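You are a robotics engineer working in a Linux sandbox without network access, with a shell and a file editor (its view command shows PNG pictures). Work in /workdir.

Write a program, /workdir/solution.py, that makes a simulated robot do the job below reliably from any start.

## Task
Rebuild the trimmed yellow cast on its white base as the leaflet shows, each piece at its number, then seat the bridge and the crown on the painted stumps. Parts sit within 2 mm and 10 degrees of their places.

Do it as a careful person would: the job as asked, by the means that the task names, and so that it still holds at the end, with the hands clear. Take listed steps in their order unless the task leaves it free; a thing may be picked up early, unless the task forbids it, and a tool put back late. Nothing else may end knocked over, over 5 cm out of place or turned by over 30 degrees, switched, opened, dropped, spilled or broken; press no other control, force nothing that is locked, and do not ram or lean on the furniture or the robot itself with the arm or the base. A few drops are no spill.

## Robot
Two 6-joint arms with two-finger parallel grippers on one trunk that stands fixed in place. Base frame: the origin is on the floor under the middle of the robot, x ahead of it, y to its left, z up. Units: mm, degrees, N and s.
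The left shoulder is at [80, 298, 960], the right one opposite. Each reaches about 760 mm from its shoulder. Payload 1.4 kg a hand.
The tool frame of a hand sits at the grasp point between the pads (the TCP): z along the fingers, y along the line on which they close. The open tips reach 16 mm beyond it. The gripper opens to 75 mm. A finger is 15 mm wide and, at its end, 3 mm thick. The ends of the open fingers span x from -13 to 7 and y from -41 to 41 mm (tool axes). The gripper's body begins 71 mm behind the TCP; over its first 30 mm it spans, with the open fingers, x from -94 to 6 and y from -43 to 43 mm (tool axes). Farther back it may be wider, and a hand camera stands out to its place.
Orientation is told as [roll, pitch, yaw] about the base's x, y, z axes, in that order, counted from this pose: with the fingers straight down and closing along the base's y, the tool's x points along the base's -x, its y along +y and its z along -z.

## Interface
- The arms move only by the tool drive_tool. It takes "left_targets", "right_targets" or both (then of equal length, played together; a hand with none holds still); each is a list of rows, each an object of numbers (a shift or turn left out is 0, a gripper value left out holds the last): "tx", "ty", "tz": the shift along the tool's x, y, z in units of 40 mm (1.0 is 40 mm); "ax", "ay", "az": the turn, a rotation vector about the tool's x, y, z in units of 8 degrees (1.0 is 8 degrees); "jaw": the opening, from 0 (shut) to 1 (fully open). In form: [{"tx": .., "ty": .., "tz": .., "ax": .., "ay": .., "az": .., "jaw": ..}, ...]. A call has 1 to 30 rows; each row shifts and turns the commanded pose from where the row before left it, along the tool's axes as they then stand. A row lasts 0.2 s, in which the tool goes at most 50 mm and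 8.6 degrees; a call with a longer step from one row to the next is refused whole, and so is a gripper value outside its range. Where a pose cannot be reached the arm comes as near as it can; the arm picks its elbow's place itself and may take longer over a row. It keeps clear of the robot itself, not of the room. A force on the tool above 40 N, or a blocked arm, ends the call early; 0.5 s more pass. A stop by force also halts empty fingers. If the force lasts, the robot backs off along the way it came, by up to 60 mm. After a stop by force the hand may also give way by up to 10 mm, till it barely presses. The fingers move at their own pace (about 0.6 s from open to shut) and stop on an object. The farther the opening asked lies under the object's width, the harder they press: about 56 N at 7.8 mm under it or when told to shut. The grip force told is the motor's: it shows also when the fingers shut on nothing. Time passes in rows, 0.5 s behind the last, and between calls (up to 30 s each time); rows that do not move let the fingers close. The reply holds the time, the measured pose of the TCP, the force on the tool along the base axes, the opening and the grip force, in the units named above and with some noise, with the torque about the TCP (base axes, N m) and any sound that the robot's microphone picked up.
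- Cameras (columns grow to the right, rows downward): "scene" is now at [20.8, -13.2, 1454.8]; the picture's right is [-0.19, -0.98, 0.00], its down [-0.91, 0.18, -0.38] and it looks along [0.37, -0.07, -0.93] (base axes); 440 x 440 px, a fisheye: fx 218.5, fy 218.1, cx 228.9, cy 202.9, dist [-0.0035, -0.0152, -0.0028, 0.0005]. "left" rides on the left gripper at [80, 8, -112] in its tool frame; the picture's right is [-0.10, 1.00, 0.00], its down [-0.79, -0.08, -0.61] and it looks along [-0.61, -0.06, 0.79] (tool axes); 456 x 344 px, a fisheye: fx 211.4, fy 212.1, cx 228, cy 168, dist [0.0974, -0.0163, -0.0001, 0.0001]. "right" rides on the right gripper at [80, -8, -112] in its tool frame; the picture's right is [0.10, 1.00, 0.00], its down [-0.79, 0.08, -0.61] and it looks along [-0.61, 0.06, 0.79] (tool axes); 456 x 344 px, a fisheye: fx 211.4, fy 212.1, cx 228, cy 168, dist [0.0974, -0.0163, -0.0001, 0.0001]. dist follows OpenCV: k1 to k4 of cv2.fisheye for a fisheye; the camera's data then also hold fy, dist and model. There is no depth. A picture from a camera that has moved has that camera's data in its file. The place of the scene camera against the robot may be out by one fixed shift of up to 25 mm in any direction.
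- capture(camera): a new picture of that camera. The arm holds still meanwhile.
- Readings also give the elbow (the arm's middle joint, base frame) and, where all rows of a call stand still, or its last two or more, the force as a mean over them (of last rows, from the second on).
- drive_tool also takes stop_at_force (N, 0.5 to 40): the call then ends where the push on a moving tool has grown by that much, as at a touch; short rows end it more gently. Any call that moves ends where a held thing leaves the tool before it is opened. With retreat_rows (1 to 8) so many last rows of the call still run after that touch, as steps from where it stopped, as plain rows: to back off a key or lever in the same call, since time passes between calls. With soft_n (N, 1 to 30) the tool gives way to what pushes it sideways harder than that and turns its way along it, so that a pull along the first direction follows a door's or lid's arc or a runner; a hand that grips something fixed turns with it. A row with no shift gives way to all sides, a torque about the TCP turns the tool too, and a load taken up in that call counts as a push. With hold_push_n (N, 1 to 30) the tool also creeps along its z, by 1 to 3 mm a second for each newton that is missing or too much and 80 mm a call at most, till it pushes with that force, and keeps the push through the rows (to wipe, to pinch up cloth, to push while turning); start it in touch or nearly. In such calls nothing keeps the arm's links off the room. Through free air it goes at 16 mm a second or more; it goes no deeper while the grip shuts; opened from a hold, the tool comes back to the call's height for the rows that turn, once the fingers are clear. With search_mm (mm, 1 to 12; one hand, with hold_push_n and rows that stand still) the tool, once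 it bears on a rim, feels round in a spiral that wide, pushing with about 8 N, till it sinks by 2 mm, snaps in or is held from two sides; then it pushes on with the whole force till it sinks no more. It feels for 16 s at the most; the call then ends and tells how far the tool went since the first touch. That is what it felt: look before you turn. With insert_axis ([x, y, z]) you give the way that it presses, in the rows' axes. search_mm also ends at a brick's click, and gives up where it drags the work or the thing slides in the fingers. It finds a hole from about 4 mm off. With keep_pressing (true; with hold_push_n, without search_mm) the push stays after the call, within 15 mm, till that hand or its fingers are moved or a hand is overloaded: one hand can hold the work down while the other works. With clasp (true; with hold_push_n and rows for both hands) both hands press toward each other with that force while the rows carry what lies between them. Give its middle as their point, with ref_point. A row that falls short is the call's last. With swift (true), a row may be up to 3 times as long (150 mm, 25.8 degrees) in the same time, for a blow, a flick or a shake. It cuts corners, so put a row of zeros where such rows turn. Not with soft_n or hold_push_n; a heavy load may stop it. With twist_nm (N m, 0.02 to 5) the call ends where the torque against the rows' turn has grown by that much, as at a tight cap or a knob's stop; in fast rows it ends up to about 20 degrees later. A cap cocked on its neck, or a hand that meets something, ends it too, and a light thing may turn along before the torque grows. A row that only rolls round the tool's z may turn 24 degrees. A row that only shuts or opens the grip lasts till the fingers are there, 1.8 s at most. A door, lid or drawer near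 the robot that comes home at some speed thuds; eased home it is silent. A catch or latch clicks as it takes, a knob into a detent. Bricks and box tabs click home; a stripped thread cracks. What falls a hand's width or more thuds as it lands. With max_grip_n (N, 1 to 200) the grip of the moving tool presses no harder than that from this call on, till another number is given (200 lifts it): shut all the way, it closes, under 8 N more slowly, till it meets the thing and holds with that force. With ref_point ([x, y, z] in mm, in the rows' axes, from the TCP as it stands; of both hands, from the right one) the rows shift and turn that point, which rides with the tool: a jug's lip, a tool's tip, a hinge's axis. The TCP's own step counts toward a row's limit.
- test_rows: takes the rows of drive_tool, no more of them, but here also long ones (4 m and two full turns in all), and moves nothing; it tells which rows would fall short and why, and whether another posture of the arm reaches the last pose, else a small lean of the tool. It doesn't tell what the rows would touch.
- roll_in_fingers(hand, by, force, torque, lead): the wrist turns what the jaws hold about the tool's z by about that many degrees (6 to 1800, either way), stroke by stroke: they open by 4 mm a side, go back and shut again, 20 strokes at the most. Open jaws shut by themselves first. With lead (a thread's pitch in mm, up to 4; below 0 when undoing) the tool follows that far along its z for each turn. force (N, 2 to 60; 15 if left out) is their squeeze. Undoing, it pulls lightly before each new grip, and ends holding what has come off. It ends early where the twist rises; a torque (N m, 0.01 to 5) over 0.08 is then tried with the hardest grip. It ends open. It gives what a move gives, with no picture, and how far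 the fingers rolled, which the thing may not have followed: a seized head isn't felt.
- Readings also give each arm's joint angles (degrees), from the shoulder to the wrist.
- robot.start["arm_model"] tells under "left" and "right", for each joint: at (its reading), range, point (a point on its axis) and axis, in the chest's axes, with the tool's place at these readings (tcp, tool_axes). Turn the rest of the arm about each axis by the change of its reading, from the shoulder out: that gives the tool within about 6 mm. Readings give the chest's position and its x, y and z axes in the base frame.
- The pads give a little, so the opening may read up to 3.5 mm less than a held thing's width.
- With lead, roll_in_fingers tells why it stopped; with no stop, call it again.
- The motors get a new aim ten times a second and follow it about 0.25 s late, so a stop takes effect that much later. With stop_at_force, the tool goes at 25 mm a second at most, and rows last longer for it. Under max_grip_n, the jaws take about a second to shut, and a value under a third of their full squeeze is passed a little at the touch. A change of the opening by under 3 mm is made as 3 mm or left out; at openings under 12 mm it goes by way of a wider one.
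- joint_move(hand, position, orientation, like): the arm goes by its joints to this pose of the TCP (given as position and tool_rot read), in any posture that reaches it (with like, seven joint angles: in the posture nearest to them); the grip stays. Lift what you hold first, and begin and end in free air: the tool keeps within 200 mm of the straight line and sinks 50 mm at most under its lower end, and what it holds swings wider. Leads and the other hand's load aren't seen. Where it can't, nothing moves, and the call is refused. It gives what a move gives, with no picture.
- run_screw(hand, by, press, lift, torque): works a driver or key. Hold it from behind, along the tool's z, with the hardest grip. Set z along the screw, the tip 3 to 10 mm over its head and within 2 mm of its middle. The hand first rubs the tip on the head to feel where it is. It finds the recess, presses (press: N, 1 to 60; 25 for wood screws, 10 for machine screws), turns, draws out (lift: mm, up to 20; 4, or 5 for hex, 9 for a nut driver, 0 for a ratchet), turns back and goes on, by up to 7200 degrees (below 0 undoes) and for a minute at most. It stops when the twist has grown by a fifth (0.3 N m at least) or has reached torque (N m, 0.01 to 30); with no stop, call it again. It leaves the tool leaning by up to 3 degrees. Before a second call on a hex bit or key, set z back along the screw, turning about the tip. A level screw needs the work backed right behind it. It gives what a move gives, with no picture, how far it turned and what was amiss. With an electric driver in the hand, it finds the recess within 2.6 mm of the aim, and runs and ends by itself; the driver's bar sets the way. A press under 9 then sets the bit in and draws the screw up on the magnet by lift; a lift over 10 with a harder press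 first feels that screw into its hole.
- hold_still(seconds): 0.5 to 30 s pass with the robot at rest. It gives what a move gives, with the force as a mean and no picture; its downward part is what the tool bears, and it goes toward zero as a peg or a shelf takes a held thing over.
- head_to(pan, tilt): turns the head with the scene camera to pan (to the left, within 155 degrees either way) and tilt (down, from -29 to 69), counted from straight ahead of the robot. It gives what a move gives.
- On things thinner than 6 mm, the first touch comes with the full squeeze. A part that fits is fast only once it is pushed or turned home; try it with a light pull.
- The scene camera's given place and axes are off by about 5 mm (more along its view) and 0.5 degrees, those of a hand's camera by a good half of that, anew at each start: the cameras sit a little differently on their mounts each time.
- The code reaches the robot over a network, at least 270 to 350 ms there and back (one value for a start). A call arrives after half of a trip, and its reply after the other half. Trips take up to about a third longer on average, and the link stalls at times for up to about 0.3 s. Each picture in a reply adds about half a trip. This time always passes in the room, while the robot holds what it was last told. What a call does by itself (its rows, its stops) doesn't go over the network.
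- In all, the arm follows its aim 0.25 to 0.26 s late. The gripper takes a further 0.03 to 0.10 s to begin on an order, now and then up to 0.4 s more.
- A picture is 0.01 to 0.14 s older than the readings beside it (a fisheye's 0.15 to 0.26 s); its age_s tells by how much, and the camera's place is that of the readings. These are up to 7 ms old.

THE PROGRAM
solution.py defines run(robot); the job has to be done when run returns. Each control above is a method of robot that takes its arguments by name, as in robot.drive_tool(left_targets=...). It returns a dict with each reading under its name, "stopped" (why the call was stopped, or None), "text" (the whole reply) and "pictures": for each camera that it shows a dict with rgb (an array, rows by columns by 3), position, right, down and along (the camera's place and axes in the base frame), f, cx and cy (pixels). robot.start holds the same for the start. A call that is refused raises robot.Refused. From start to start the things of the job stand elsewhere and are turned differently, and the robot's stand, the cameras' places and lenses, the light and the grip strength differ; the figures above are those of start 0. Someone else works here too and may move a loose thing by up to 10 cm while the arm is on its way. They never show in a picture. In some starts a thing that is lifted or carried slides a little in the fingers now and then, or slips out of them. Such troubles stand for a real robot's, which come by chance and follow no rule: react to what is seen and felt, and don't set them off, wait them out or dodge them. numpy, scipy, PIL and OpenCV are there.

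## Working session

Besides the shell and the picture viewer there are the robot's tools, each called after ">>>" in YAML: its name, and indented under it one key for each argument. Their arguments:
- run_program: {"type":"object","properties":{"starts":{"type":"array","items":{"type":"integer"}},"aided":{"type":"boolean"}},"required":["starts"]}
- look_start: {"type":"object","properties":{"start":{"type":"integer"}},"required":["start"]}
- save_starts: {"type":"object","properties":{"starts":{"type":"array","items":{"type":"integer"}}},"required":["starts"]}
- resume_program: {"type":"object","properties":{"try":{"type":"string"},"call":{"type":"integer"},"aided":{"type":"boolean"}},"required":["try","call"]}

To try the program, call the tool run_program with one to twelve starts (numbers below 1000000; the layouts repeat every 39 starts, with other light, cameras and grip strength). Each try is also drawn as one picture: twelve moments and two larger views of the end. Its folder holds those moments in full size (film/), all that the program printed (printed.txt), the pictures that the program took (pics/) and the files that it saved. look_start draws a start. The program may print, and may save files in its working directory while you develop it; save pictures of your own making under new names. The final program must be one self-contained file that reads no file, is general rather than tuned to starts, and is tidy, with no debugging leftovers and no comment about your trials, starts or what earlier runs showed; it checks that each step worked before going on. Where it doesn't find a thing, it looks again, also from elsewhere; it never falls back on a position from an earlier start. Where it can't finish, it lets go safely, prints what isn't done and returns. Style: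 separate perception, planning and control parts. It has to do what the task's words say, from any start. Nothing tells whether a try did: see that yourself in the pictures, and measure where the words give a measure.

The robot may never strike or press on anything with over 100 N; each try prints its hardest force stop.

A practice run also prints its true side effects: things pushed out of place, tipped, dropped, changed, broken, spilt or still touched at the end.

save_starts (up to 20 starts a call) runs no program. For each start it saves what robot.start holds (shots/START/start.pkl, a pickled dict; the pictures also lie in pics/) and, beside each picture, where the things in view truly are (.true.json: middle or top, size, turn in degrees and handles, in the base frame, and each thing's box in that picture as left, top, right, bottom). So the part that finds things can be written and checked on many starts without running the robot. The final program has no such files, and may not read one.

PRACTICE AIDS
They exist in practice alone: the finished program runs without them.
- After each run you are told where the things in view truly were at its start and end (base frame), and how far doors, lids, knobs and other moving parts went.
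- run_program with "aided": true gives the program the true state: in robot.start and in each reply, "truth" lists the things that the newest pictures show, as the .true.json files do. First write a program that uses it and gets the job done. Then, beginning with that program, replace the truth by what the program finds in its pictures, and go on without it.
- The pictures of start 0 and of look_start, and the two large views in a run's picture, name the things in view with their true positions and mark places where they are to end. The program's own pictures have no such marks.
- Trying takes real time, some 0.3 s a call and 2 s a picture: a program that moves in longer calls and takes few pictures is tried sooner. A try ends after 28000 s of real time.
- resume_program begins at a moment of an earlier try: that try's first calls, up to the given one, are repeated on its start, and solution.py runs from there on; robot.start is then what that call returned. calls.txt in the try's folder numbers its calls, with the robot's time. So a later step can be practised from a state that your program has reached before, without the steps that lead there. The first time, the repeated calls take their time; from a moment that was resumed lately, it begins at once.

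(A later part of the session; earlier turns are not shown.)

```bash
cd /workdir; cat src/55_routes.py src/57_grips.py
```

```text
# ======================================================================================
# Planning: routes, and places to look from.
# ======================================================================================

def upright_tool(yaw, pitch, roll=0.0):
    """A stack of tool poses at the origin, turned from fingers-down by angles in degrees."""
    yaw, pitch, roll = np.radians(np.broadcast_arrays(yaw, pitch, roll))
    poses = np.tile(np.eye(4), yaw.shape + (1, 1))
    poses[..., :3, :3] = rotations(2, yaw) @ rotations(1, pitch) @ rotations(0, roll) @ FINGERS_DOWN[:3, :3]
    return poses


def viewpoints(calibration, room, target, distances, aims, opening, slack=20.0):
    """The reachable, clear tool poses that show the target at those distances and aims.

    An aim is the angle from the tool's z toward the fingers, as seen from the camera.
    Returns their joints, and the cameras' places.
    """
    outward = np.degrees(np.arctan2(*(target - calibration.kinematics.root)[1::-1]))
    yaw, pitch, roll, distance, aim = (a.ravel() for a in np.meshgrid(
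        outward + np.arange(-110, 111, 20), np.arange(-66, 13, 11), (-22, 0, 22), distances, np.radians(aims)))
    poses = upright_tool(yaw, pitch, roll)
    in_tool = calibration.mount[:3, 3] + distance[:, None] * np.c_[-np.sin(aim), 0 * aim, np.cos(aim)]
    poses[:, :3, 3] = target - np.einsum("nij,nj->ni", poses[:, :3, :3], in_tool)
    joints = calibration.joints_for(poses)
    keep = (calibration.kinematics.margin(joints) > 5) & (poses[:, 2, 3] > BENCH + 54)
    poses, joints = poses[keep], joints[keep]
    keep = np.minimum(*room.clearance(poses, opening)) > slack
    return joints[keep], (poses[keep] @ calibration.mount)[:, :3, 3]


def posture_toward(calibration, room, target, distances, cost, slack):
    """The posture that shows a target from near by and from the side that costs least, or None, and its cost."""
    joints, cameras = viewpoints(calibration, room, target, distances, (5, 14), 0, slack)
    if not len(joints):
        return None, np.inf
    costs = (cost(unit(cameras - target)) + np.linalg.norm(cameras - target, axis=1) / 250
             + np.abs(joints[:, 4:] - [90, 0]).sum(1) / 1200 + 0.15 * room.hidden(target, cameras, near=34))
    return joints[costs.argmin()], costs.min()


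def calibration_posture(calibration, room, opening, tried, near):
    """A posture that shows the base: from afar a plain one, from near the one that is most unlike the others."""
    target = room.base[:3, 3]
    for distances in ((115, 150), (150, 190), (190, 240))[0 if near else 1:]:
        joints, cameras = viewpoints(calibration, room, target, distances, (10, 16), opening, 15 if near else 35)
        steep = unit(cameras - target)[:, 2]
        joints, steep = joints[steep > 0.6], steep[steep > 0.6]
        if len(joints) > 20:
            break
    if not len(joints):
        raise Trouble("an arm cannot look at the base")
    weights = [2, 1, 1, 1.5, 1.5, 1]
    unlike = np.min([np.linalg.norm((joints - other) * weights, axis=1) for other in tried or [0]], 0)
    plain = 100 * steep - np.abs(joints[:, 4:] - [90, 0]).sum(1)
    return joints[np.argmax(unlike if near else np.minimum(unlike, 40) * 3 + plain)]


def route(calibration, room, start, goal, opening, load=None):
    """Waypoints of joints from start to goal that keep clear of the room, or None."""
    ends = calibration.tool(np.array([start, goal]))
    needed = np.minimum(15.0, np.minimum(*room.clearance(ends, opening, load=load)) - 1.5)
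    lifts = [(0, 0), (22, 0), (45, 0), (80, 20), (130, 60), (60, 80), (190, 120)]

    def lowest(poses):
        return carried(poses, finger_points(opening) if load is None else load)[..., 2].min(-1)

    def raised(pose, rise, back):
        away, outward = -room.leaflet[:3, 1] * back + [0, 0, rise], unit((pose[:3, 3] - calibration.kinematics.root) * [1, 1, 0])
        for drawn_in in (0, 25, 50, 90):
            joints = calibration.joints_for(shift(*away - drawn_in * outward) @ pose)
            if calibration.kinematics.margin(joints) > 0:
                break
        return joints

    def stretch(a, b, straight):
        joints = np.linspace(a, b, int(np.abs(b - a).max() / 2.5) + 2)
        if straight:
            poses = calibration.tool(joints)
            poses[:, :3, 3] = np.linspace(poses[0, :3, 3], poses[-1, :3, 3], len(poses))
            joints = calibration.joints_for(poses)
        return joints[1:]

    for widening, (first, last) in itertools.product((0.15, 0.02), sorted(itertools.product(lifts, lifts), key=np.sum)):
        up, over = raised(ends[0], *first), raised(ends[1], *last)
        for straight in (True, False) if load is not None else (False, True):
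            path = np.vstack([stretch(start, up, False), stretch(up, over, straight), stretch(over, goal, False)])
            if calibration.kinematics.margin(path).min() < min(0, calibration.kinematics.margin(np.array([start, goal])).min()) - 1:
                continue
            poses = calibration.tool(path)
            from_ends = np.linalg.norm(poses[:, None, :3, 3] - ends[:, :3, 3], axis=2)
            aside = np.linalg.norm(poses[:, None, :2, 3] - ends[:, :2, 3], axis=2)
            if (lowest(poses) < np.minimum((lowest(ends) - 2 + 0.3 * aside).min(1), BENCH + 44)).any():
                continue
            if (np.minimum(*room.clearance(poses, opening, load=load)) > np.minimum(needed + widening * from_ends, 20).min(1)).all():
                return path
    return None


# ======================================================================================
# Planning: how to grip a part, and where to put it down for another grip.
# ======================================================================================

PICK_PLAY, RELEASE_PLAY = 14.0, 9.0
PLANS = [] #DEV


def on_base(floor):
    return floor is None or floor > BENCH + 40


def play_on(floor):
    """How much wider than a part the fingers open to take it from a floor; there is little room on the base."""
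    return 7.0 if on_base(floor) else PICK_PLAY


@dataclass
class Grips:
    """Ways to hold a part: the tool's poses in the part's frame, the widths held, and how poor each grip is."""
    poses: np.ndarray
    widths: np.ndarray
    costs: np.ndarray
    rough: bool = False

    def __getitem__(self, index):
        return Grips(self.poses[index], self.widths[index], self.costs[index], self.rough)


def grips_across(part, frame):
    """The grips that close along the y axis of a frame on the part, rated by how the pads bear."""
    step, half, far = 0.5, 90, 1e5
    x, z = np.meshgrid(*[np.arange(-half, half + 1) * step] * 2, indexing="ij")
    faces = []
    for side in (1, -1):
        eye = apply(frame, (0, side * far, 0))
        distance, _ = part.shape.cast(eye, unit(apply(frame, np.c_[x.ravel(), 0 * x.ravel(), z.ravel()]) - eye))
        faces.append(np.maximum(far - distance, -99).reshape(x.shape).astype(np.float32))
    pad = np.array([(u, v) for v in np.arange(15.5, -4, -1.2) for u in np.arange(5.7, v - 21.7, -1.2)])
    places = np.stack(np.meshgrid(*[np.arange(-10, 10.1, 1.0)] * 2, indexing="ij"), -1)
    found = []
    for angle, flip in itertools.product(np.arange(-180, 180, 7.5), (0, 180)):
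        axes = turn("y", angle) @ turn("z", flip) @ FINGERS_DOWN
        points = places[:, :, None] + (pad - PAD_MIDDLE[::2]) @ axes[:3:2, :3:2].T
        cells = np.round(points / step).astype(int) + half
        heights = np.array([face[cells[..., 0], cells[..., 1]] for face in faces])
        tops = heights.max(-1)
        bearing = np.clip(1 - (tops[..., None] - heights) / 0.9, 0, 1) * (heights > -99)
        bearing /= bearing.sum(-1, keepdims=True) + 1e-9
        centres = bearing @ pad
        spreads = (np.einsum("sijp,pa,pb->sijab", bearing, pad, pad, optimize=True) - centres[..., None] * centres[..., None, :]).mean(0)
        apart = (centres[0] - centres[1])[..., None]
        skew = (apart * np.linalg.solve(spreads + 0.5 * np.eye(2), apart)).sum((-1, -2))
        size = np.maximum(np.linalg.det(spreads), 0) ** 0.25
        cliff = tops.sum(0) - ndimage.minimum_filter(tops.sum(0), 5, mode="nearest")
        u, v = np.moveaxis(centres.mean(0), -1, 0)
        brink = np.maximum(4.0 - np.minimum.reduce([16 - v, 6.5 - u, (u - v + 21.7) / 1.4]), 0)
        quality = (size + ndimage.minimum_filter(size, 3)) / 2 * np.exp(-1.2 * skew - 0.4 * np.clip(cliff - 0.5, 0, 3) - 0.2 * brink)
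        passes = (np.max(faces, (1, 2))[:, None, None] - tops).max(0) < PICK_PLAY / 3
        for i, j in np.argwhere((quality > 0.5) & passes):
            tool = frame @ shift(places[i, j, 0], (tops[0, i, j] - tops[1, i, j]) / 2, places[i, j, 1]) @ axes @ shift(*-PAD_MIDDLE)
            found.append((tool, tops[:, i, j].sum(), quality[i, j], apply(tool, (u[i, j], 0, v[i, j]))))
    return found


def tip_heights(tools, widths):
    """The height of the lowest point of the open fingers."""
    return carried(tools, PAD_CORNERS)[..., 2].min(-1) - np.abs(tools[..., 2, 1]) * (widths + PICK_PLAY + 6) / 2


def fair_grips(tools, widths, floor):
    """Which tool poses come from above, close about level and keep the fingers over a floor."""
    return (tip_heights(tools, widths) > floor + 0.3) & (tools[:, 2, 2] < -0.55) & (np.abs(tools[:, 2, 1]) < 0.5)


def beside_neighbour(part, tools, widths):
    """Which grips keep the fingers off the piece that was seated last while a piece goes in."""
    other = PIECES[max(PIECES.index(part) - 1, 0)] if part in PIECES else part
    if other is part:
        return np.ones(len(tools), bool)
    points = finger_points(0.0)
    points = points[points[:, 2] > 0]
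    points = points + (widths[:, None, None] - 1) / 2 * np.repeat([[0, -1, 0], [0, 1, 0]], len(points) // 2, 0)
    points = carried(inverse(other.seat) @ part.seat @ lifted(tools, 0.55 * part.entry), points)
    return np.concatenate([other.shape.distance(some).min(1) for some in np.array_split(points, 40)]) > 1.3


@functools.lru_cache(maxsize=None)
def grips_of(part):
    """The fair grips of a part: across the arch, along it and, on a wide part, over its height."""
    body = shift(0, 0, 5)
    turns = [turn("z", yaw) for yaw in ((0, 45, 90, 135) if part is CROWN else (0, 90))]
    if part.wide:
        x, y, _ = part.hull[part.hull[:, 0].argmax()] - part.hull[part.hull[:, 0].argmin()]
        turns = [turn("z", yaw) for yaw in (-16, -8, 0, 8, 16, 90 + np.degrees(np.arctan2(y, x)))] + [turn("x", 90)]
    poses, widths, quality, contacts = map(np.array, zip(*(grip for axes in turns for grip in grips_across(part, body @ axes))))
    fair = [fair_grips(pose @ poses, widths, 0.0) for pose in [shift(0, 0, -0.27 * part.entry), shift(0, 0, 2.9)] + part.rests + part.leans]
    fair += [fair_grips(pose @ poses, widths, -1.2) for pose in (part.rests[1:3] if part in PIECES else part.rests[1:] + part.leans)]
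    usual = quality[fair[0] & (poses[:, 2, 2] < -0.9) & (np.abs(poses[:, 1, 1]) > 0.9)].max()
    costs = 2.0 * np.maximum(np.log(usual / quality), -0.05) + 0.07 * np.linalg.norm(contacts - body[:3, 3], axis=1)
    costs += 3 * np.abs(poses[:, 0, 1] * poses[:, 1, 1]) * (part is CROWN)
    fair.append(fair[0] & (costs < 2.5))
    fair[-1][fair[-1]] = beside_neighbour(part, poses[fair[-1]], widths[fair[-1]])
    classes = np.unique(poses[:, :3, :3].round(2).reshape(-1, 9), axis=0, return_inverse=True)[1].ravel()
    keep = np.zeros(len(costs), bool)
    for first, second in itertools.combinations_with_replacement(fair, 2):
        order = np.array([k for k in np.lexsort((costs, classes)) if first[k] and second[k] and costs[k] < 2.5 + 2 * part.wide], int)
        keep[order[np.arange(len(order)) - np.searchsorted(classes[order], classes[order]) < 4]] = True
    return Grips(poses, widths, costs)[keep]


def rough_grips(find, floor):
    """Grips from all sides that merely pinch a part where it lies, and may turn it as they close."""
    shape = find.part.shape
    points, centre = apply(find.pose, np.vstack([shape.points[::4], shape.corners])), apply(find.pose, centre_of_mass(shape))
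    found = []
    for aside in (-4, 0, 4):
        tools = upright_tool(*(a.ravel() for a in np.meshgrid(np.arange(0, 360, 10), np.arange(-48, 37, 7), (-16, -8, 0, 8, 16))))
        across = (points - centre) @ tools[:, :3, 1].T
        widths = np.ptp(across, axis=0)
        middles = centre + tools[:, :3, 1] * (across.max(0) - widths / 2)[:, None] + aside * np.cross(tools[:, :3, 1], (0, 0, 1))
        tools[:, :3, 3] = middles - tools[:, :3, :3] @ PAD_MIDDLE
        tools = lifted(tools, np.maximum(floor + 0.6 - tip_heights(tools, widths), -3))
        x, y, z = np.moveaxis(np.float32(points - tools[:, None, :3, 3]) @ np.float32(tools[:, :3, :3]), -1, 0)
        on_pad = (z < 13.5) & (z > -8) & (x < 4) & (x > z - 19)
        contacts = []
        for side in (1, -1):
            height = np.where(on_pad, side * y, -99)
            bearing = np.clip(height - height.max(1, keepdims=True) + 1.2, 0, 1)
            contacts.append(np.stack([(bearing * axis).sum(1) / bearing.sum(1) for axis in (x, y, z)], -1))
        span = contacts[0] - contacts[1]
        skew = np.hypot(span[:, 0], span[:, 2]) / np.maximum(span[:, 1], 0.1)
        costs = 4 * skew + 0.03 * widths + 0.5 * np.minimum(widths - span[:, 1], 4) + 2 * np.abs(tools[:, 2, 1])
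        found.append([values[(span[:, 1] > 4) & (skew < 0.6)] for values in (inverse(find.pose) @ tools, widths, costs)])
    return Grips(*map(np.concatenate, zip(*found)), True)


@functools.lru_cache(maxsize=None)
def prospects_of(part):
    """Directions of a part, the one that ends up on top if it is let go with each one up and rolls, and the cost of that."""
    heights = np.linspace(-1, 1, 1500)
    angles = np.pi * (3 - np.sqrt(5)) * np.arange(len(heights))
    ups = np.c_[np.sqrt(1 - heights ** 2)[:, None] * np.c_[np.cos(angles), np.sin(angles)], heights]
    apart = np.degrees(np.arccos(np.clip(ups @ ups.T, -1, 1)))
    levels = (ups @ (centre_of_mass(part.shape) - part.hull).T).max(1)
    ends = np.where(apart < 8, levels, np.inf).argmin(1)
    for _ in range(6):
        ends = ends[ends]
    turns = np.select([ups[ends, 2] > 0.6, ups[ends, 2] > -0.7], [0.0, 0.8], 1.8)
    for _ in range(4):
        likely = (apart < 12) @ turns / (apart < 12).sum(1)
        turns = np.minimum(turns, 1 + np.where(apart[ends] < 74, likely, np.inf).min(1))
    return KDTree(ups), ups[ends], 4 * likely + 0.1 * (levels - levels[ends])


def view_costs(tools):
    """How poorly the camera tells where a part is on the bench: it should not look along it."""
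    eyes = unit(carried(tools, camera_mount("left")[None, :3, 3] * [1, 0, 1])[:, 0] - carried(tools, PAD_MIDDLE[None])[:, 0])
    return np.float32(6 * np.maximum(0.55 - eyes[:, 2], 0))


def lowest_seen(part, pose, floor, eyes):
    """For each of some eyes, a point near the lower and nearer end of what shows of a part."""
    corners, middle = apply(pose, part.hull), apply(pose, part.middle)
< truncated lines 266-296 >
        return np.array([0.0, -2.8])
    index, across = PIECES.index(part), np.zeros(3)
    for other, end, way in zip((index - 1, index + 1), ENDS[index], (1, -1)):
        if 0 <= other < len(PIECES) and PIECES[other] in seated:
            across += way * (inverse(part.seat) @ arch_pose(end))[:3, 0]
    return (3.0 * across + [0, -3.0, 0])[:2]


def landing_heights(part, seated, points, places):
    """How high over its home a part bears on the cast beside its hole, at places in its seat's frame; points move with it."""
    step, half, far = 0.5, 40, 1e5
    grid, eye = apply(part.seat, level_grid((0, 0), half, step, 0)), apply(part.seat, (0, 0, far))
    tops = far - cast_shape(tuple(seated)).cast(eye, unit(grid - eye).reshape(-1, 3))[0].reshape(grid.shape[:2])
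    cells = np.clip(np.round((places[..., None, :2] + points[:, :2] + half) / step).astype(int), 0, len(tops) - 1)
    return np.maximum((tops[cells[..., 0], cells[..., 1]] - points[:, 2]).max(-1), part.entry)


def toll(lack, give):
    """The cost of going beyond a bound, by a lack of at most some give."""
    return np.where(lack < give, 2.0 * np.maximum(lack, 0), np.inf)


def reach_costs(calibrations, tools, rises, give=0.0):
    """The strain on the arms at tool poses and at some heights over them."""
    costs = np.zeros((len(calibrations),) + tools.shape[:-2])
    for cost, calibration in zip(costs, calibrations):
        for rise in rises:
            joints = calibration.joints_for(lifted(tools, rise))
            margin = calibration.kinematics.margin(joints)
            stretch = 0.12 * np.maximum(44 - joints[..., 2], 0) + 0.45 * np.maximum(39 - joints[..., 2], 0)
            strain = stretch + 0.06 * np.maximum(11 - margin, 0) + np.abs(joints[..., 4] - 90) / 150
            cost[...] = np.maximum(cost, strain + toll((3 - margin) / 2, give))
    return costs


def add_crowding(room, part, costs, tools, openings, least, wanted, give=0.0):
    """Adds the cost of the room that the hand lacks to those of the costs that are finite."""
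    live = np.flatnonzero(np.isfinite(costs).any(0))
    for opening in np.unique(np.round(openings[live] * 2)):
        some = live[np.round(openings[live] * 2) == opening]
        body, tips = room.clearance(tools[some], opening / 2, part)
        lack = 0.04 * np.maximum(16 - body, 0) + 0.3 * np.maximum(wanted - tips, 0)
        costs[:, some] += lack + toll(np.maximum((7 - body) / 3, 2 * (least - tips)), give)


class Planner:
    """Finds the grip that takes a part to its seat, if need be by way of the bench and further grips.

    Costs come as arrays with a row for each arm and a column for each grip.
    """

    STAGE_COST, ROUGH_COST, SEAT_HOVER, GIVE = 3.0, 6.0, 33.0, 1.4
    # The cost under which a plan is taken, by the number of groups of rests that have not been thought of yet.
    CHEAP_ENOUGH = (np.inf, 13.0, STAGE_COST + 1)

    def __init__(self, part, room, calibrations, shunned, staged, give):
        self.part, self.room, self.calibrations, self.grips = part, room, calibrations, grips_of(part)
        self.shunned, self.staged, self.give = shunned, staged, give
        self.own = self.own_costs(self.grips)
        self.finish = self.seat_costs(self.grips)
        self.stages, self.table, self.checked = [], np.zeros((0,) + self.own.shape), []
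        self.dimness = None
        self.unused_rests = [part.rests[:1], part.leans + part.rests[1:]]

    def own_costs(self, grips):
        """The costs of the grips themselves; they grow with each time that a like one was taken."""
        costs = np.tile(grips.costs, (len(self.calibrations), 1))
        for arm, grip in self.shunned:
            costs[arm] += np.clip(np.einsum("nij,ij->n", grips.poses[:, :3, :3], grip[:3, :3]) - 2.5, 0, 0.4) * 2.5
        return costs

    def start_costs(self, grips, find, floor):
        return self.own_costs(grips) + self.rest_costs(grips, find.pose, floor) + view_costs(find.pose @ grips.poses)

    def seat_costs(self, grips, give=0.0):
        """The costs of seating the part; a grip that has been taken already is allowed some give."""
        part, seat, give = self.part, self.room.base @ self.part.seat, max(give, self.give)
        tools, hover = seat @ grips.poses, self.SEAT_HOVER + part.foot - part.seat[2, 3]
        sight = unit(carried(grips.poses, self.calibrations[0].mount[None, :3, 3] * [1, 0, 1])[:, 0])
        slant, tilt = np.degrees(np.arccos(np.clip([sight[:, 2], -grips.poses[:, 2, 2]], -1, 1)))
        low = carried(tools, PAD_CORNERS)[..., 2].min(-1) - self.room.base[2, 3]
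        costs = (reach_costs(self.calibrations, tools, (0, hover), give) + 0.012 * tilt
                 + 0.05 * np.maximum(np.abs(slant - 36) - 18, 0) + 0.2 * np.maximum(3 - low, 0))
        costs[:, (tilt > 55 + 3 * give) | (slant > 76 + 3 * give) | (low < -0.32 * part.entry - give)] = np.inf
        entered, deep = (lifted(tools, np.maximum(share * part.entry + 0.7 * give, 1 - low)) for share in (0.55, 0.3))
        add_crowding(self.room, part, costs, entered, grips.widths - 1, 0.2, 2.0, give)
        add_crowding(self.room, part, costs, deep, grips.widths - 1, -3.0, 0.5, give)
        add_crowding(self.room, part, costs, deep, grips.widths + RELEASE_PLAY, 0.5, 1.5, give)
        add_crowding(self.room, part, costs, lifted(tools, hover), grips.widths, 3, 0, give)
        return costs

    def rest_costs(self, grips, pose, floor, thorough=True):
        """The costs of gripping the part, or letting it go, where it rests at a pose."""
        tools, give = pose @ grips.poses, max(self.GIVE, self.give)
        costs = np.full((len(self.calibrations), len(tools)), np.inf)
        tips, fair = tip_heights(tools, grips.widths) - floor, fair_grips(tools, grips.widths, floor - give)
        body = np.zeros(len(tools))
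        body[fair] = carried(tools[fair], HAND_CORNERS)[..., 2].min(-1) - BENCH
        fair &= body > 6 - self.give
        rise = hover_rise(tools[fair], self.part, pose)
        costs[:, fair] = (reach_costs(self.calibrations, tools[fair], (0, rise) if thorough else (rise,), give)
                          + 0.6 * (1 + tools[fair, 2, 2]) + toll(0.3 - tips[fair], np.inf) + 0.25 * np.maximum(10 - body[fair], 0))
        if thorough:
            openings = grips.widths + play_on(floor)
            for opening, least, wanted in ((openings, 0.5, 3), (grips.widths - 1, 0.0, 0)):
                add_crowding(self.room, self.part, costs, lifted(tools, np.maximum(4 - tips, 0)), opening, least, wanted, give)
            add_crowding(self.room, self.part, costs, lifted(tools, 30), openings, 3, 0, give)
            live = np.isfinite(costs).any(0)
            for rise in (0, 25):
                eyes = (lifted(tools[live], rise) @ self.calibrations[0].mount)[:, :3, 3]
                costs[:, live] += 0.3 * self.room.hidden(lowest_seen(self.part, pose, floor, eyes), eyes, self.part)
        return costs

    def repeats(self, ups):
        """How often the part has been let go with about each of those directions of it up."""
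        return sum((ups @ pose[2, :3] > 0.95 for pose in self.staged), np.zeros(ups.shape[:-1]))

    def prospects(self, ups):
        """The costs of letting the part go, and fall as it will, with those directions of it up."""
        known, ends, costs = prospects_of(self.part)
        nearest = known.query(ups)[1]
        again = sum(ends[nearest] @ ends[known.query(pose[2, :3])[1]] > 0.95 for pose in self.staged)
        return costs[nearest] + self.repeats(ups) + 2.5 * again

    def clear_spots(self, near):
        """Clear spots of the bench, each with the cost of changing the grip there."""
        room_left = ndimage.distance_transform_edt(self.room.open_bench) * CELL
        for find in self.room.loose.values():
            if find.part is not self.part:
                room_left = np.minimum(room_left, np.linalg.norm(GRID[..., :2] - find.middle[:2], axis=2) - 15)
        reach = np.min([np.linalg.norm((GRID - c.kinematics.root)[..., :2], axis=2) for c in self.calibrations], 0)
        merit = np.minimum(room_left, 60) - 0.15 * np.maximum(reach - 420, 0) - 0.3 * np.maximum(290 - GRID[..., 0], 0)
        merit[room_left < 24] = -np.inf
        spots = []
        while len(spots) < 9 and np.isfinite(merit.max()):
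            cell = np.unravel_index(merit.argmax(), merit.shape)
            merit[np.linalg.norm(GRID - GRID[cell], axis=2) < 55] = -np.inf
            way = np.linalg.norm(GRID[cell] - near) + np.linalg.norm(GRID[cell] - self.room.base[:3, 3])
            spots.append((GRID[cell], self.STAGE_COST + way / 1000 + 0.01 * max(50 - room_left[cell], 0)))
        return spots

    def add_stages(self, rests, near):
        """Adds the poses of those rests on clear spots to the places for a change of grip. Some rests are apt to topple."""
        for (spot, cost), (rank, rest) in itertools.product(self.clear_spots(near), enumerate(rests)):
            cost += 0.02 * rank ** 2 + 1.5 * (lean(rest) > 135 or 15 < lean(rest) < 80)
            cost += (0.3 + 0.7 * (lean(rest) > 1)) * self.repeats(rest[2, :3])
            self.stages += [(shift(*spot) @ turn("z", yaw) @ rest, cost) for yaw in range(0, 360, 20)]
        rows = [np.float32(self.rest_costs(self.grips, pose, BENCH, False)) for pose, _ in self.stages[len(self.table):]]
        self.table = np.array(list(self.table) + rows, np.float32).reshape((-1,) + self.own.shape)
        self.checked += [False] * len(rows)
        self.dimness = np.array([view_costs(pose @ self.grips.poses) for pose, _ in self.stages])[:, None]

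    def values(self):
        """What is left to pay from each stage on, and from each grip on."""
        fees, value, onward = np.array([cost for _, cost in self.stages]), self.finish, np.zeros(0)
        for _ in range(4 if self.stages else 0):
            onward = fees + (self.table + self.dimness + np.float32(self.own + value)).min((1, 2))
            value = np.minimum(self.finish, (self.table + np.float32(onward)[:, None, None]).min(0))
        return onward, value

    def solve(self, near, choose):
        """The first step of the cheapest plan; choose gives that step, its cost, and the stage that it leads to."""
        while True:
            for _ in range(40):
                onward, value = self.values()
                step, cost, stage = choose(onward, value)
                if not np.isfinite(cost) or stage is None or self.checked[stage]:
                    break
                self.table[stage], self.checked[stage] = self.rest_costs(self.grips, self.stages[stage][0], BENCH), True
            PLANS.append((self.part.name, len(self.unused_rests), round(float(cost), 1))) #DEV
            if cost < self.CHEAP_ENOUGH[len(self.unused_rests)]:
                return step
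            if not self.unused_rests:
                raise NoGrip("no grip takes the %s to its seat" % self.part.name)
            self.add_stages(self.unused_rests.pop(0), near)

    def first_grip(self, find):
        """The arm's index and the grip for a part where it was found; a rough one, if no other leads to the seat."""
        floor = self.room.base[2, 3] if find.floor is None else find.floor
        start = self.start_costs(self.grips, find, floor)

        def choose(onward, value):
            arm, grip = np.unravel_index((start + value).argmin(), start.shape)
            staged = value[arm, grip] < self.finish[arm, grip]
            return (arm, self.grips[grip]), (start + value)[arm, grip], (self.table[:, arm, grip] + onward).argmin() if staged else None

        if not np.isfinite(self.finish).any():
            raise NoGrip("no grip takes the %s to its seat" % self.part.name)
        if find.sure and start.min() < self.ROUGH_COST:
            with contextlib.suppress(NoGrip):
                return self.solve(find.middle, choose)
        rough = rough_grips(find, floor)
        if not (self.staged and np.allclose(self.staged[-1][2, :3], find.pose[2, :3], atol=0.1)):
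            self.staged.append(find.pose)
        ups = np.einsum("ti,nji->tnj", upright_tool(0, np.arange(-42, 36, 7))[:, 2, :3], rough.poses[:, :3, :3])
        costs = self.start_costs(rough, find, floor) + self.prospects(ups).min(0)
        if not np.isfinite(costs).any():
            return self.solve(find.middle, choose)
        arm, grip = np.unravel_index(costs.argmin(), costs.shape)
        return arm, rough[grip]

    def destination(self, arm, held, width, near, must_stage=False):
        """Where to put down a part that an arm holds, or None if it can go to its seat."""
        grip = Grips(inverse(held)[None], np.array([width]), np.zeros(1))
        direct = np.inf if must_stage else self.seat_costs(grip, self.GIVE)[arm, 0]
        if np.isfinite(direct) and (not self.stages or direct < self.STAGE_COST + 1):
            return None

        def choose(onward, _):
            best = (None, direct, None)
            for stage in np.argsort(onward):
                if onward[stage] >= best[1]:
                    break
                pose = self.stages[stage][0]
                if onward[stage] + self.rest_costs(grip, pose, BENCH, False)[arm, 0] < best[1]:
                    cost = onward[stage] + self.rest_costs(grip, pose, BENCH, True)[arm, 0]
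                    best = min(best, (pose, cost, stage), key=lambda item: item[1])
            return best

        return self.solve(near, choose)

    def dropping_place(self, arm, held, width, near):
        """A pose on the bench at which an arm can let go of a part, however it holds it, with good prospects."""
        grip = Grips(inverse(held)[None], np.array([width]), np.zeros(1))
        poses = upright_tool(*(a.ravel() for a in np.meshgrid(np.arange(0, 360, 20), np.arange(-49, 43, 7), (-16, -8, 0, 8, 16)))) @ held
        poses[:, :3, 3] = -poses[:, :3, :3] @ self.part.middle
        poses = lifted(poses, -carried(poses, self.part.hull)[..., 2].min(-1))
        tools = shift(0, 0, BENCH) @ poses @ inverse(held)
        fair = fair_grips(tools, width, BENCH - 1 - self.give) & (carried(tools, HAND_CORNERS)[..., 2].min(-1) > BENCH + 7)
        poses, options = poses[fair], []
        for spot, cost in self.clear_spots(near):
            tools = shift(*spot) @ poses @ inverse(held)
            costs = reach_costs([self.calibrations[arm]], tools, (0, 30), self.give)[0] + self.prospects(poses[:, 2, :3])
            options += zip(cost + costs + np.abs(tools[:, 2, 1]), shift(*spot) @ poses)
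        options = sorted((option for option in options if np.isfinite(option[0])), key=lambda option: option[0])
        for first in range(0, min(len(options), 600), 40):
            cost, pose = min(((cost + self.rest_costs(grip, pose, BENCH)[arm, 0], pose) for cost, pose in options[first:first + 40]),
                             key=lambda option: option[0])
            if np.isfinite(cost):
                return pose
        raise NoGrip("there is no place to put the %s down" % self.part.name)
```

```bash
cd /workdir; cat src/75_handling.py
```

```text
# ======================================================================================
# Control: picking parts up, putting them down and seating them.
# ======================================================================================

@dataclass
class Hold:
    """A part in a hand: the grip that was meant, its pose in the tool's frame, and the opening that was read on it."""
    arm: Arm
    find: Find
    grip: Grips
    pose: np.ndarray
    opening: float
    doubt: float

    @property
    def part(self):
        return self.find.part

    @property
    def square_pose(self):
        return squared(self.pose, self.grip.poses)

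    @property
    def load(self):
        return apply(self.pose, self.part.hull)

    @property
    def foot(self):
        """The middle of the part's lower end, in the tool's frame."""
        return apply(self.pose, (0, 0, -self.part.foot))

    def tool_for(self, pose):
        return pose @ inverse(self.pose)


class Aim:
    """How far a held part's foot may truly be from where it is seen, given where it came to bear.

    Places are in the seat's frame, with z the height over being home. The sight of the foot errs
    mostly along the line of sight, the more so the flatter that is; a landing beside the hole tells
    by how much, unless it is on a neighbour. Now and then the part has also slid unseen.
    """

    def __init__(self, hold, seated, sight):
        part = hold.part
        self.entry, self.window = part.entry, 1.0 if part.foot else 0.75
        points = np.vstack([part.shape.points, apply(inverse(hold.pose), finger_points(hold.opening + 1))])
        perches = landing_heights(part, seated, points, level_grid((0, 0), 10, 0.5, 0)) - part.entry
        self.perches = perches, ndimage.minimum_filter(perches, 7), ndimage.maximum_filter(perches, 5)
        random, count = np.random.default_rng(0), 12000
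        doubt, bias = max(hold.doubt, 1 + 5 * (0.6 + sight[2])), np.clip(-5 * (0.55 + sight[2]), -1.2, 1.2)
        errors = random.normal(size=(count, 1)) * doubt * sight + random.normal(size=(count, 3)) * (0.5, 0.5, 0.4)
        kind = random.random((count, 1))
        slides = random.normal((0, 0, -1.5), (1.2, 0.6, 2.0), (count, 3))
        self.errors = bias * sight + errors * np.where(kind < 0.2, 2.0, 1.0) + slides * (kind > 0.9)
        self.belief = np.ones(count) / count
        self.lead, self.landings, self.hollow = np.zeros(2), [], not part.foot

    @property
    def place(self):
        """Where the foot had best be seen as it meets the hole."""
        marks = np.arange(-6, 6.1, 0.2)
        chances = ndimage.gaussian_filter(np.histogram2d(*-self.errors[:, :2].T, marks, weights=self.belief)[0], 3)
        cell = np.unravel_index(chances.argmax(), chances.shape)
        return np.r_[marks[list(cell)] + 0.1, self.entry - self.belief @ self.errors[:, 2]]

    def weigh(self, seen):
        """The belief after the foot was seen to bear somewhere."""
        true = seen + self.errors
        over = np.exp(-(np.linalg.norm(true[:, :2], axis=1) / (self.window + 0.15)) ** 4)
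        height = true[:, 2] - self.entry
        cells = (true[:, :2].T + 10) / 0.5
        perch, least, most = (ndimage.map_coordinates(perches, cells, order=1, mode="nearest") for perches in self.perches)
        on_top = (np.maximum(np.exp(-2 * (height - perch) ** 2), 0.5 * np.exp(-2 * (height - least) ** 2)) / 2.5
                  + np.exp(-2 * (height - np.clip(height, 0, most)) ** 2) / (2.5 + 2 * most))
        sunk = ((height < 0) & (true[:, 2] > -0.8)) / (self.entry + 0.8)
        belief = self.belief * (over * (0.75 * sunk + 0.25 * on_top) + (1 - over) * (0.8 * on_top + 0.02 * sunk)
                                + 0.02 * (height > 0) + 1e-4)
        return belief / belief.sum()

    def height(self, seen):
        """How high over its home the part likely is."""
        return seen[2] + self.weigh(seen) @ self.errors[:, 2]

    def drop(self, seen):
        """The share of its entry by which a hollow part is lower than in all its landings; it cannot get so low but over its stump."""
        return (min(self.landings) - seen[2]) / self.entry if self.hollow and self.landings and abs(seen[1]) < 4 else 0.0

    def entered(self, seen):
        return self.height(seen) < self.entry - 1.0 or self.drop(seen) > 0.75

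    def well_in(self, seen):
        """Whether the part is likely so far in that it can be let go."""
        true = seen + self.errors
        inside = (np.linalg.norm(true[:, :2], axis=1) < self.window + 0.8) & (true[:, 2] < 0.65 * self.entry)
        return self.weigh(seen) @ inside > 0.65 or self.drop(seen) > 0.9

    def missed(self, seen, aimed):
        self.landings += [seen[2]] * int(self.drop(seen) <= 0.75)
        self.lead = np.clip(0.8 * self.lead + 0.3 * np.clip(aimed[:2] - seen[:2], -2, 2), -2, 2)
        self.belief = self.weigh(seen)


class Handler(Workplace):
    GRIP_FORCE = 25.0
    # The arms sag, so that the fingers meet a floor about this much higher than they are read to.
    USUAL_TOUCH = 1.7

    def __init__(self, robot):
        super().__init__(robot)
        self.hold = None
        self.cast_in_doubt = False
        self.offered = False

    def in_sight(self, find, camera):
        eye = camera[:3, 3]
        return find.floor is not None and self.room.hidden(lowest_seen(find.part, find.pose, find.floor, eye), eye, find.part) < 3

    def clear_view(self, arm, find, older=None):
        """A view of a loose part. Where something may be in the way, an older view serves, or else one from higher up."""
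        for _ in range(3 * (not find.tied)):
            if self.in_sight(find, arm.calibration.camera(arm.joints)):
                break
            if older is not None:
                return older
            arm.rise(15)
        return replace(self.view(arm, find.part), shaded=True)

    def sight(self, view, find, across, up, yaw=2.0, toppled=False):
        """Fits a loose part that may be off by those spreads, or even have toppled, to a view.

        Returns its find, and its pose as this very view has it. For a tied part that does not show, the base tells that.
        """
        frame = np.eye(4)
        if find.tied:
            frame, up = self.base_in(view, self.room.base, (find.part.shape, find.pose), 3.5) @ inverse(self.room.base), 0.5
            view = in_frame(view, frame)
            if not self.in_sight(find, view.camera):
                return find, frame @ find.pose
        view = self.with_cast(view)
        options = []
        for reach in (0, 3 + 2 * across, 18):
            patch = Patch(find.seen_in(view), find.part.material, middle_of(np.vstack(find.lumps())), reach)
            options.append(refit(find, [view], [patch], across, up, 0.4, 0.3 if find.part is CROWN else yaw))
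            seen, fit = max(options, key=lambda item: item[0].score - 0.008 * np.sum((item[0].middle - find.middle) ** 2) / across ** 2)
            if reach and seen.score > 0.8 and fit.support > 0.45:
                break
        shot(self.active, view, 'sight', [(find.part, fit.pose)], score=seen.score, support=fit.support, d=change_between(find.pose, fit.pose), guess=find, first=yaw>2) #DEV
        if seen.score < 0.55 or fit.support < (0.2 if seen.score > 0.8 else 0.35) or (toppled and lies_otherwise(seen, view)):
            self.room.lose(find.part, find.pose)
            raise Trouble("the %s is not where it was" % find.part.name)
        self.room.loose[find.part] = seen
        return seen, frame @ turned_to(fit.pose, seen.pose, find.part.middle)

    def tie(self, find):
        """Ties the find of a part on or by the base to it, in a view of both."""
        outward = unit((find.middle - self.room.base[:3, 3]) * [1, 1, 0]) * (not on_base(find.floor))
        view = self.close_view(find.middle, lambda d: -2 * d[..., 2] - d @ outward, find.part, (1e-3, 1e-3))
        return find if view is None else self.sight(view, replace(find, tied=True), 5, 0.5, 5.0)[0]

    def locate(self, part):
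        find = self.room.loose.get(part) or self.seek(part)
        return self.tie(find) if find.floor is not None and on_base(find.floor) else find

    def feel_floor(self, arm, find, tool, width):
        """Touches down beside a part with the open fingers, if there is room, to learn the height of what bears it."""
        if find.floor is None:
            return None
        drop = tip_heights(tool, width) - find.floor
        tool = lifted(tool, -drop)
        body, tips = self.room.clearance(lifted(tool, 4), width + play_on(find.floor), find.part)
        roomy = body > 11 and tips > 1 and arm.kinematics.margin(arm.calibration.joints_for(tool)) > 2
        if not ((roomy or drop < 3) and arm.lower(tool)):
            return None
        off = tip_heights(arm.tool, width) - find.floor + 0.3
        if off > 8:
            self.room.lose(find.part, find.pose)
            raise Trouble("the fingers do not get down beside the %s" % find.part.name)
        return off

    def pick(self, find, arm, grip):
        """Takes a part with a grip and lifts it clear."""
        part, rise = find.part, hover_rise(find.pose @ grip.poses, find.part, find.pose)
        if not on_base(find.floor):
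            hidden = not self.in_sight(find, lifted(find.pose @ grip.poses, rise) @ arm.calibration.mount)
            find = self.tie(find) if hidden and self.room.from_rim(find.middle) < 35 else replace(find, tied=False)
        arm.jaw = (grip.widths + play_on(find.floor)) / FULL_OPENING
        self.travel(arm, arm.calibration.joints_for(lifted(find.pose @ grip.poses, rise)))
        arm.reset_command()
        view = self.clear_view(arm, find)
        planned, (find, pose) = find, self.sight(view, find, 5, 2.5, 5.0)
        if np.any(np.greater(separation(planned.pose, find.pose), (12, 15))):
            raise Trouble("the %s has been moved" % part.name)
        floor = -np.inf if find.floor is None else find.floor

        def goal():
            tool = pose @ grip.poses
            tool = turned_to(tool, arm.tool, PAD_MIDDLE) if separation(tool, arm.tool)[1] < 3.5 else tool
            return lifted(tool, max(0, floor + 0.6 - tip_heights(tool, grip.widths)))

        for _ in range(3):
            arm.slide(lifted(goal(), rise - 10))
            view = self.clear_view(arm, find, view)
            _, pose = self.sight(view, find, 2.5, 2.0)
            if np.linalg.norm(arm.miss(goal(), PAD_MIDDLE)[:2]) < 1 + play_on(find.floor) / 7:
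                break
        off = self.feel_floor(arm, find, goal(), grip.widths)
        floor += self.USUAL_TOUCH if off is None else off
        # The crown is too small to show its own height.
        spreads = (2.5, 2.0) if off is None and part is not CROWN else (1.5, 0.6)
        if not find.tied:
            find = find.on_floor(floor, pose, view.camera[:3, 3])
            view = self.clear_view(arm, find, view)
            find, pose = self.sight(view, find, 3, spreads[1] - 0.1)
        arm.slide(goal(), 5)
        closing = unit(arm.tool[:3, 1] * [1, 1, 0])
        axes = np.array([closing, np.cross(closing, (0, 0, 1)), (0, 0, 1)])
        allowed = np.array([2.0, 1.4, 1.2] if part in PIECES and lean(find.pose) < 1 else [2.0, 1.2, 0.8])
        for tries in range(9):
            view = self.clear_view(arm, find, view)
            _, pose = self.sight(view, find, *spreads)
            miss = arm.miss(goal(), PAD_MIDDLE)
            excess = np.abs(axes @ miss[:3] / allowed).max()
            if excess < 1 + 0.15 * tries or tries == 8:
                break
            arm.nudge(miss, PAD_MIDDLE, (1, 1, 1.5, 0.25, 0.25, 0.25))
        if excess > 2.2:
            raise Trouble("the fingers do not get to the %s" % part.name)
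        before = arm.tool #DEV
        self.room.lose(part, find.pose)
        self.cast_in_doubt |= on_base(find.floor)
        self.missed = find
        for force, rows, excess in ((5.0, 7, 5.0), (self.GRIP_FORCE, 3, 4.0 if grip.rough else 1.5)):
            light = arm.opening #DEV
            arm.set_fingers(0, rows, max_grip_n=force)
            if not (2 if grip.rough else grip.widths - 2.7) < arm.opening < grip.widths + excess:
                say('miss', part.name, 'w', round(grip.widths, 1), light, arm.opening, force) #DEV
                raise Trouble("the fingers do not hold the %s as meant" % part.name)
        say('pick', part.name, arm.hand, 'R' * grip.rough, 'tilt', round(np.degrees(np.arcsin(arm.tool[2, 0]))), 'T' * find.tied, 'off', off and round(off, 1), 'tries', tries, (axes@miss[:3]).round(1), 'w', round(grip.widths, 1), light, arm.opening, 'F', arm.reply[arm.hand + '_grip_force'], 'sc %.2f' % find.score, 'sank', fmt(change_between(before, arm.tool))[:3]) #DEV
        self.missed = None
        self.hold = Hold(arm, find, grip, squared(inverse(arm.tool) @ pose, grip.poses), arm.opening, 2.5 if off is None else 1.2)
        arm.rise(13, 4)
        arm.rise(24 - 10 * (not find.racked))
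        self.hold.pose = self.watch_hold(self.view(arm))

    def watch_hold(self, view, cast=None):
        """Checks the held part in a view. Returns its pose in the tool's frame."""
        hold = self.hold
        if hold.arm.opening < hold.opening - 3.5:
            raise Trouble("the %s has left the fingers" % hold.part.name)
        if hold.grip.rough:
            return hold.pose
        bodies = [] if cast is None else [(cast_shape(tuple(self.room.seated)), cast)]
        local = in_frame(replace(view, shaded=True), hold.arm.tool, bodies)
        fit, score, slid = track_held(local, hold.part, hold.pose, -hold.arm.tool[2, :3])
        shot(hold.arm, view, 'held', [(hold.part, hold.arm.tool @ fit.pose)], cast=cast, seated=list(self.room.seated), score=score, support=fit.support, held=hold.pose, d=change_between(hold.pose, fit.pose)) #DEV
        if slid:
            say('slid', fmt(change_between(hold.pose, fit.pose))) #DEV
            hold.pose, hold.doubt = fit.pose, 2.5
        return fit.pose

    def let_go(self, play):
        """Eases the grip off so that nothing is flung, opens the fingers by some play, and draws them up."""
        hold, self.hold = self.hold, None
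        hold.arm.relax()
        hold.arm.set_fingers(0, 5, max_grip_n=2)
        note(kind='eased', was=hold.opening, now=hold.arm.opening, force=hold.arm.reply[hold.arm.hand + '_grip_force']) #DEV
        hold.arm.set_fingers(hold.opening + 2.5, 4)
        hold.arm.set_fingers(hold.opening + 1 + play, max_grip_n=self.GRIP_FORCE)
        hold.arm.rise(hover_rise(hold.arm.tool, hold.part, hold.arm.tool @ hold.pose))

    def put_down(self, pose):
        """Sets the held part on the bench at a pose, and takes the hand's weight off it before letting go."""
        hold, arm = self.hold, self.hold.arm
        rest, pose = pose, poised(hold.part, pose)
        self.travel(arm, arm.calibration.joints_for(lifted(hold.tool_for(pose), 28)), hold.load)
        arm.reset_command()
        self.watch_hold(self.view(arm))
        hold.pose = hold.square_pose
        arm.slide(lifted(hold.tool_for(pose), 7))
        if not arm.lower(hold.tool_for(shift(*(arm.tool @ hold.pose - pose)[:2, 3], 0) @ pose)):
            raise Trouble("the %s does not meet the bench" % hold.part.name)
        point = hold.load[apply(arm.tool, hold.load)[:, 2].argmin()]
        free = lifted(turned_to(arm.tool, hold.tool_for(pose), point), 1.3)
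        for tries in range(6):
            miss = arm.miss(free, point)
            if abs(miss[2]) < 0.9 + 0.1 * tries and np.linalg.norm(miss[3:5]) < 0.6 + 0.1 * tries:
                break
            arm.nudge(miss, point, (0.1, 0.1, 1, 1, 1, 0.1))
        reached = arm.tool @ hold.pose
        say('put', round(lean(pose)), pose[2, :2].round(1), tries, fmt(change_between(pose, arm.tool @ hold.pose)), miss[2].round(1)) #DEV
        self.let_go(PICK_PLAY - 2)
        self.room.lose(hold.part, reached)
        if any(rest[2, :3] @ other[2, :3] > 0.9999 for other in hold.part.rests):
            self.check_rest(arm, Find(hold.part, rest).moved_to(reached))

    def check_rest(self, arm, find):
        """Makes sure that a part stays as it was put down. Porcelain may tumble on the spot, which shows only from the sides."""
        seen = None if find.part in PIECES else self.examine([find.part], find.middle)
        tumbled = seen is not None and seen.pose[2, :3] @ find.pose[2, :3] < 0.85
        self.room.loose[find.part] = seen if tumbled else find
        self.room.map_heights()
        if find.part in PIECES:
            self.sight(self.clear_view(arm, find), find, 3, 2.5, 5.0, toppled=True)

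    def base_in(self, view, guess, body, play):
        """The base's pose as a view has it, in which one more body may hide it."""
        fit = follow_base(in_frame(view, np.eye(4), [body]), guess, self.room.seated, play)
        note(kind='base', support=fit.support, evidence=fit.evidence, d=change_between(guess, fit.pose)) #DEV
        if fit.support < 0.5:
            shot(self.active, view, 'lost', [], cast=guess, seated=list(self.room.seated), support=fit.support) #DEV
            raise BaseMoved("the base is not where it was")
        return fit.pose

    def watch_seat(self, base, play=2.5):
        """Looks at the held part and the base. Returns the base's pose as this view has it, and the part's in the tool."""
        hold, view = self.hold, self.view(self.hold.arm)
        base = self.base_in(view, base, (hold.part.shape, hold.arm.tool @ hold.pose), play)
        return base, self.watch_hold(view, base)

    def approach_seat(self, beside):
        """Brings the held part to just over a place beside its seat. Returns what watch_seat does."""
        hold, arm, part = self.hold, self.hold.arm, self.hold.part
        hover = Planner.SEAT_HOVER + part.foot - part.seat[2, 3]
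        over = self.room.base @ part.seat @ shift(*beside, hover)
        self.travel(arm, arm.calibration.joints_for(hold.tool_for(over)), hold.load)
        arm.reset_command()
        base, held = self.watch_seat(self.room.base, 4.0)
        if separation(base, self.room.base)[0] > 6:
            self.room.base = shift(*base[:2, 3], BENCH + BASE_HEIGHT) @ turn("z", heading(base))
        for height in (part.entry + 13, part.entry + 4):
            for _ in range(3):
                before, goal = hold.pose, part.seat @ shift(*beside, height)
                arm.slide(base @ goal @ inverse(held), 6)
                base, held = self.watch_seat(base)
                miss = arm.miss(base @ goal @ inverse(held), hold.foot)
                if np.linalg.norm(miss[:2]) < 3 and np.linalg.norm(miss[3:]) < 2.5 and hold.pose is before:
                    break
        return base, held

    def insert(self):
        """Offers the held part to its seat: touches it down beside that, pecks it in and presses it home."""
        hold, arm, part = self.hold, self.hold.arm, self.hold.part
        beside = landing_beside(part, self.room.seated)
        base, held = self.approach_seat(beside)
        self.offered = True

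        def seen():
            return apply(inverse(base @ part.seat) @ arm.tool @ held, (0, 0, -part.foot)) + [0, 0, part.foot]

        sight = unit((inverse(base @ part.seat) @ arm.tool)[:3, :3] @ (hold.foot - arm.calibration.mount[:3, 3]))
        aim, aimed, bearing, pose = Aim(hold, self.room.seated, sight), np.r_[beside, part.entry], False, hold.pose
        line = '' #DEV
        first = base
        for pecks in range(12):
            if np.any(np.greater(separation(first, base), 5)):
                break
            arm.peck(arm.miss(base @ part.seat @ shift(*aimed + [*aim.lead, 0]) @ inverse(held), hold.foot), hold.foot, bearing)
            if pecks >= 4:
                arm.press(5, hold.foot)
            base, held = self.watch_seat(base)
            if hold.pose is not pose:
                aim, pose = Aim(hold, self.room.seated, sight), hold.pose
            bearing = True
            line += ' %s' % seen().round(1) #DEV
            if np.linalg.norm(seen()[:2]) > 12:
                break
            if aim.entered(seen()):
                for force in (6, 11, 16):
                    before = seen()[2]
                    arm.press(force, hold.foot)
                    base, held = self.watch_seat(base)
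                    line += ' P%s' % seen().round(1) #DEV
                    if force > 6 and (aim.height(seen()) < 0.8 or before - seen()[2] < 0.4):
                        break
                if aim.well_in(seen()):
                    say('in', line, 'aim', aim.place.round(1), 'h %.1f' % aim.height(seen()), fmt(to_twist(inverse(base @ part.seat) @ arm.tool @ held))[3:]) #DEV
                    return self.let_go(RELEASE_PLAY - 1)
                aim.missed(seen(), seen())
                arm.relax()
                arm.rise(aim.place[2] + 3 - seen()[2], 4)
                base, held = self.watch_seat(base)
                bearing = False
            else:
                aim.missed(seen(), aimed)
            aimed = aim.place
        say('out', line) #DEV
        raise Stuck("the %s does not go in" % part.name)

    def side_view(self, part, others=()):
        """A near, low view of a part's seat in which the base shows well, from another side than the other views."""
        room, seat = self.room, self.room.base @ part.seat
        point, others = apply(seat, (0, 0, 4)), list(others)
        for _ in range(3):
            sides = [unit(view.camera[:3, 3] - point) for view in others]
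            view = self.close_view(point, lambda d: 2 * np.abs(d[..., 2] - 0.5) + 0.7 * np.maximum(0.7 + d @ seat[:3, 1], 0)
                                   + 3 * np.maximum(-0.55 - d @ seat[:3, 0], 0) * (part in PIECES[1:])
                                   + sum(2 * np.maximum(d @ side - 0.5, 0) for side in sides), None, (1e-3, 1e-3))
            if view is None:
                raise Trouble("no arm can look at the seat of the %s" % part.name)
            with contextlib.suppress(BaseMoved):
                self.base_in(view, room.base, (part.shape, seat), 3.5)
                return view
            others.append(view)
        raise BaseMoved("the base is not where it was")

    def push_home(self, part):
        """Presses on top of a part in its seat with the shut fingers."""
        room, corners = self.room, part.shape.corners
        top = np.r_[0, 0, corners[np.linalg.norm(corners[:, :2], axis=1) < 6, 2].max()]
        tools = upright_tool(*(a.ravel() for a in np.meshgrid(np.arange(0, 360, 15), np.arange(-40, 21, 8))))
        points = np.c_[np.clip(-40 * tools[:, 2, 0], -5, 6), np.zeros(len(tools)), np.full(len(tools), 16.0)]
        tools[:, :3, 3] = apply(room.base @ part.seat, top) - np.einsum("nij,nj->ni", tools[:, :3, :3], points)
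        costs = reach_costs([arm.calibration for arm in self.arms], tools, (0, 25)) + 2 * (1 + tools[:, 2, 2])
        add_crowding(room, part, costs, tools, np.zeros(len(tools)), -0.5, 2.5)
        index, best = np.unravel_index(costs.argmin(), costs.shape)
        if not np.isfinite(costs[index, best]):
            raise Trouble("no hand can press on the %s" % part.name)
        arm, tool, base = self.arms[index], inverse(room.base) @ tools[best], room.base
        arm.jaw = 0.0
        self.travel(arm, arm.calibration.joints_for(lifted(base @ tool, 25)))
        arm.reset_command()
        for height in (12, 7):
            base = follow_base(self.view(arm), base, set_in_order(room.seated + [part]), 3).pose
            arm.slide(lifted(base @ tool, height))
        if arm.lower(base @ tool):
            arm.press(12, points[best], 0.6)
            arm.relax()
        arm.rise(25)

    def check_seat(self, part):
        """Makes sure that a part sits right, pressing it home if it is high; else it counts as loose again."""
        room, views, pushes = self.room, [], 0
        while True:
            views.append(self.side_view(part, views))
            offset, score = fit_seated(views, room.base, part, room.seated)
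            shot(self.active, views[-1], 'check', [(part, room.base @ part.seat @ offset)], cast=room.base, seated=list(room.seated), score=score, d=to_twist(offset)) #DEV
            say('check', fmt(to_twist(offset))[2:], round(score, 2)) #DEV
            if (plainly_right(part, offset, score) or (len(views) > 1 and sits_right(offset, score))
                    or (pushes and sits_right(offset, score, 1.8, least=0.75))):
                room.seated = set_in_order(room.seated + [part])
                return
            if len(views) > 1:
                if not sits_right(offset, score, part.entry - 1, 15, 0.68) or pushes == 2:
                    break
                self.push_home(part)
                views, pushes = [], pushes + 1
        room.seated = [other for other in room.seated if other is not part]
        room.lose(part, room.base @ part.seat)
        if sits_right(offset, score, np.inf, 180):
            room.loose[part] = Find(part, room.base @ part.seat @ offset, floor=None, tied=True)
```

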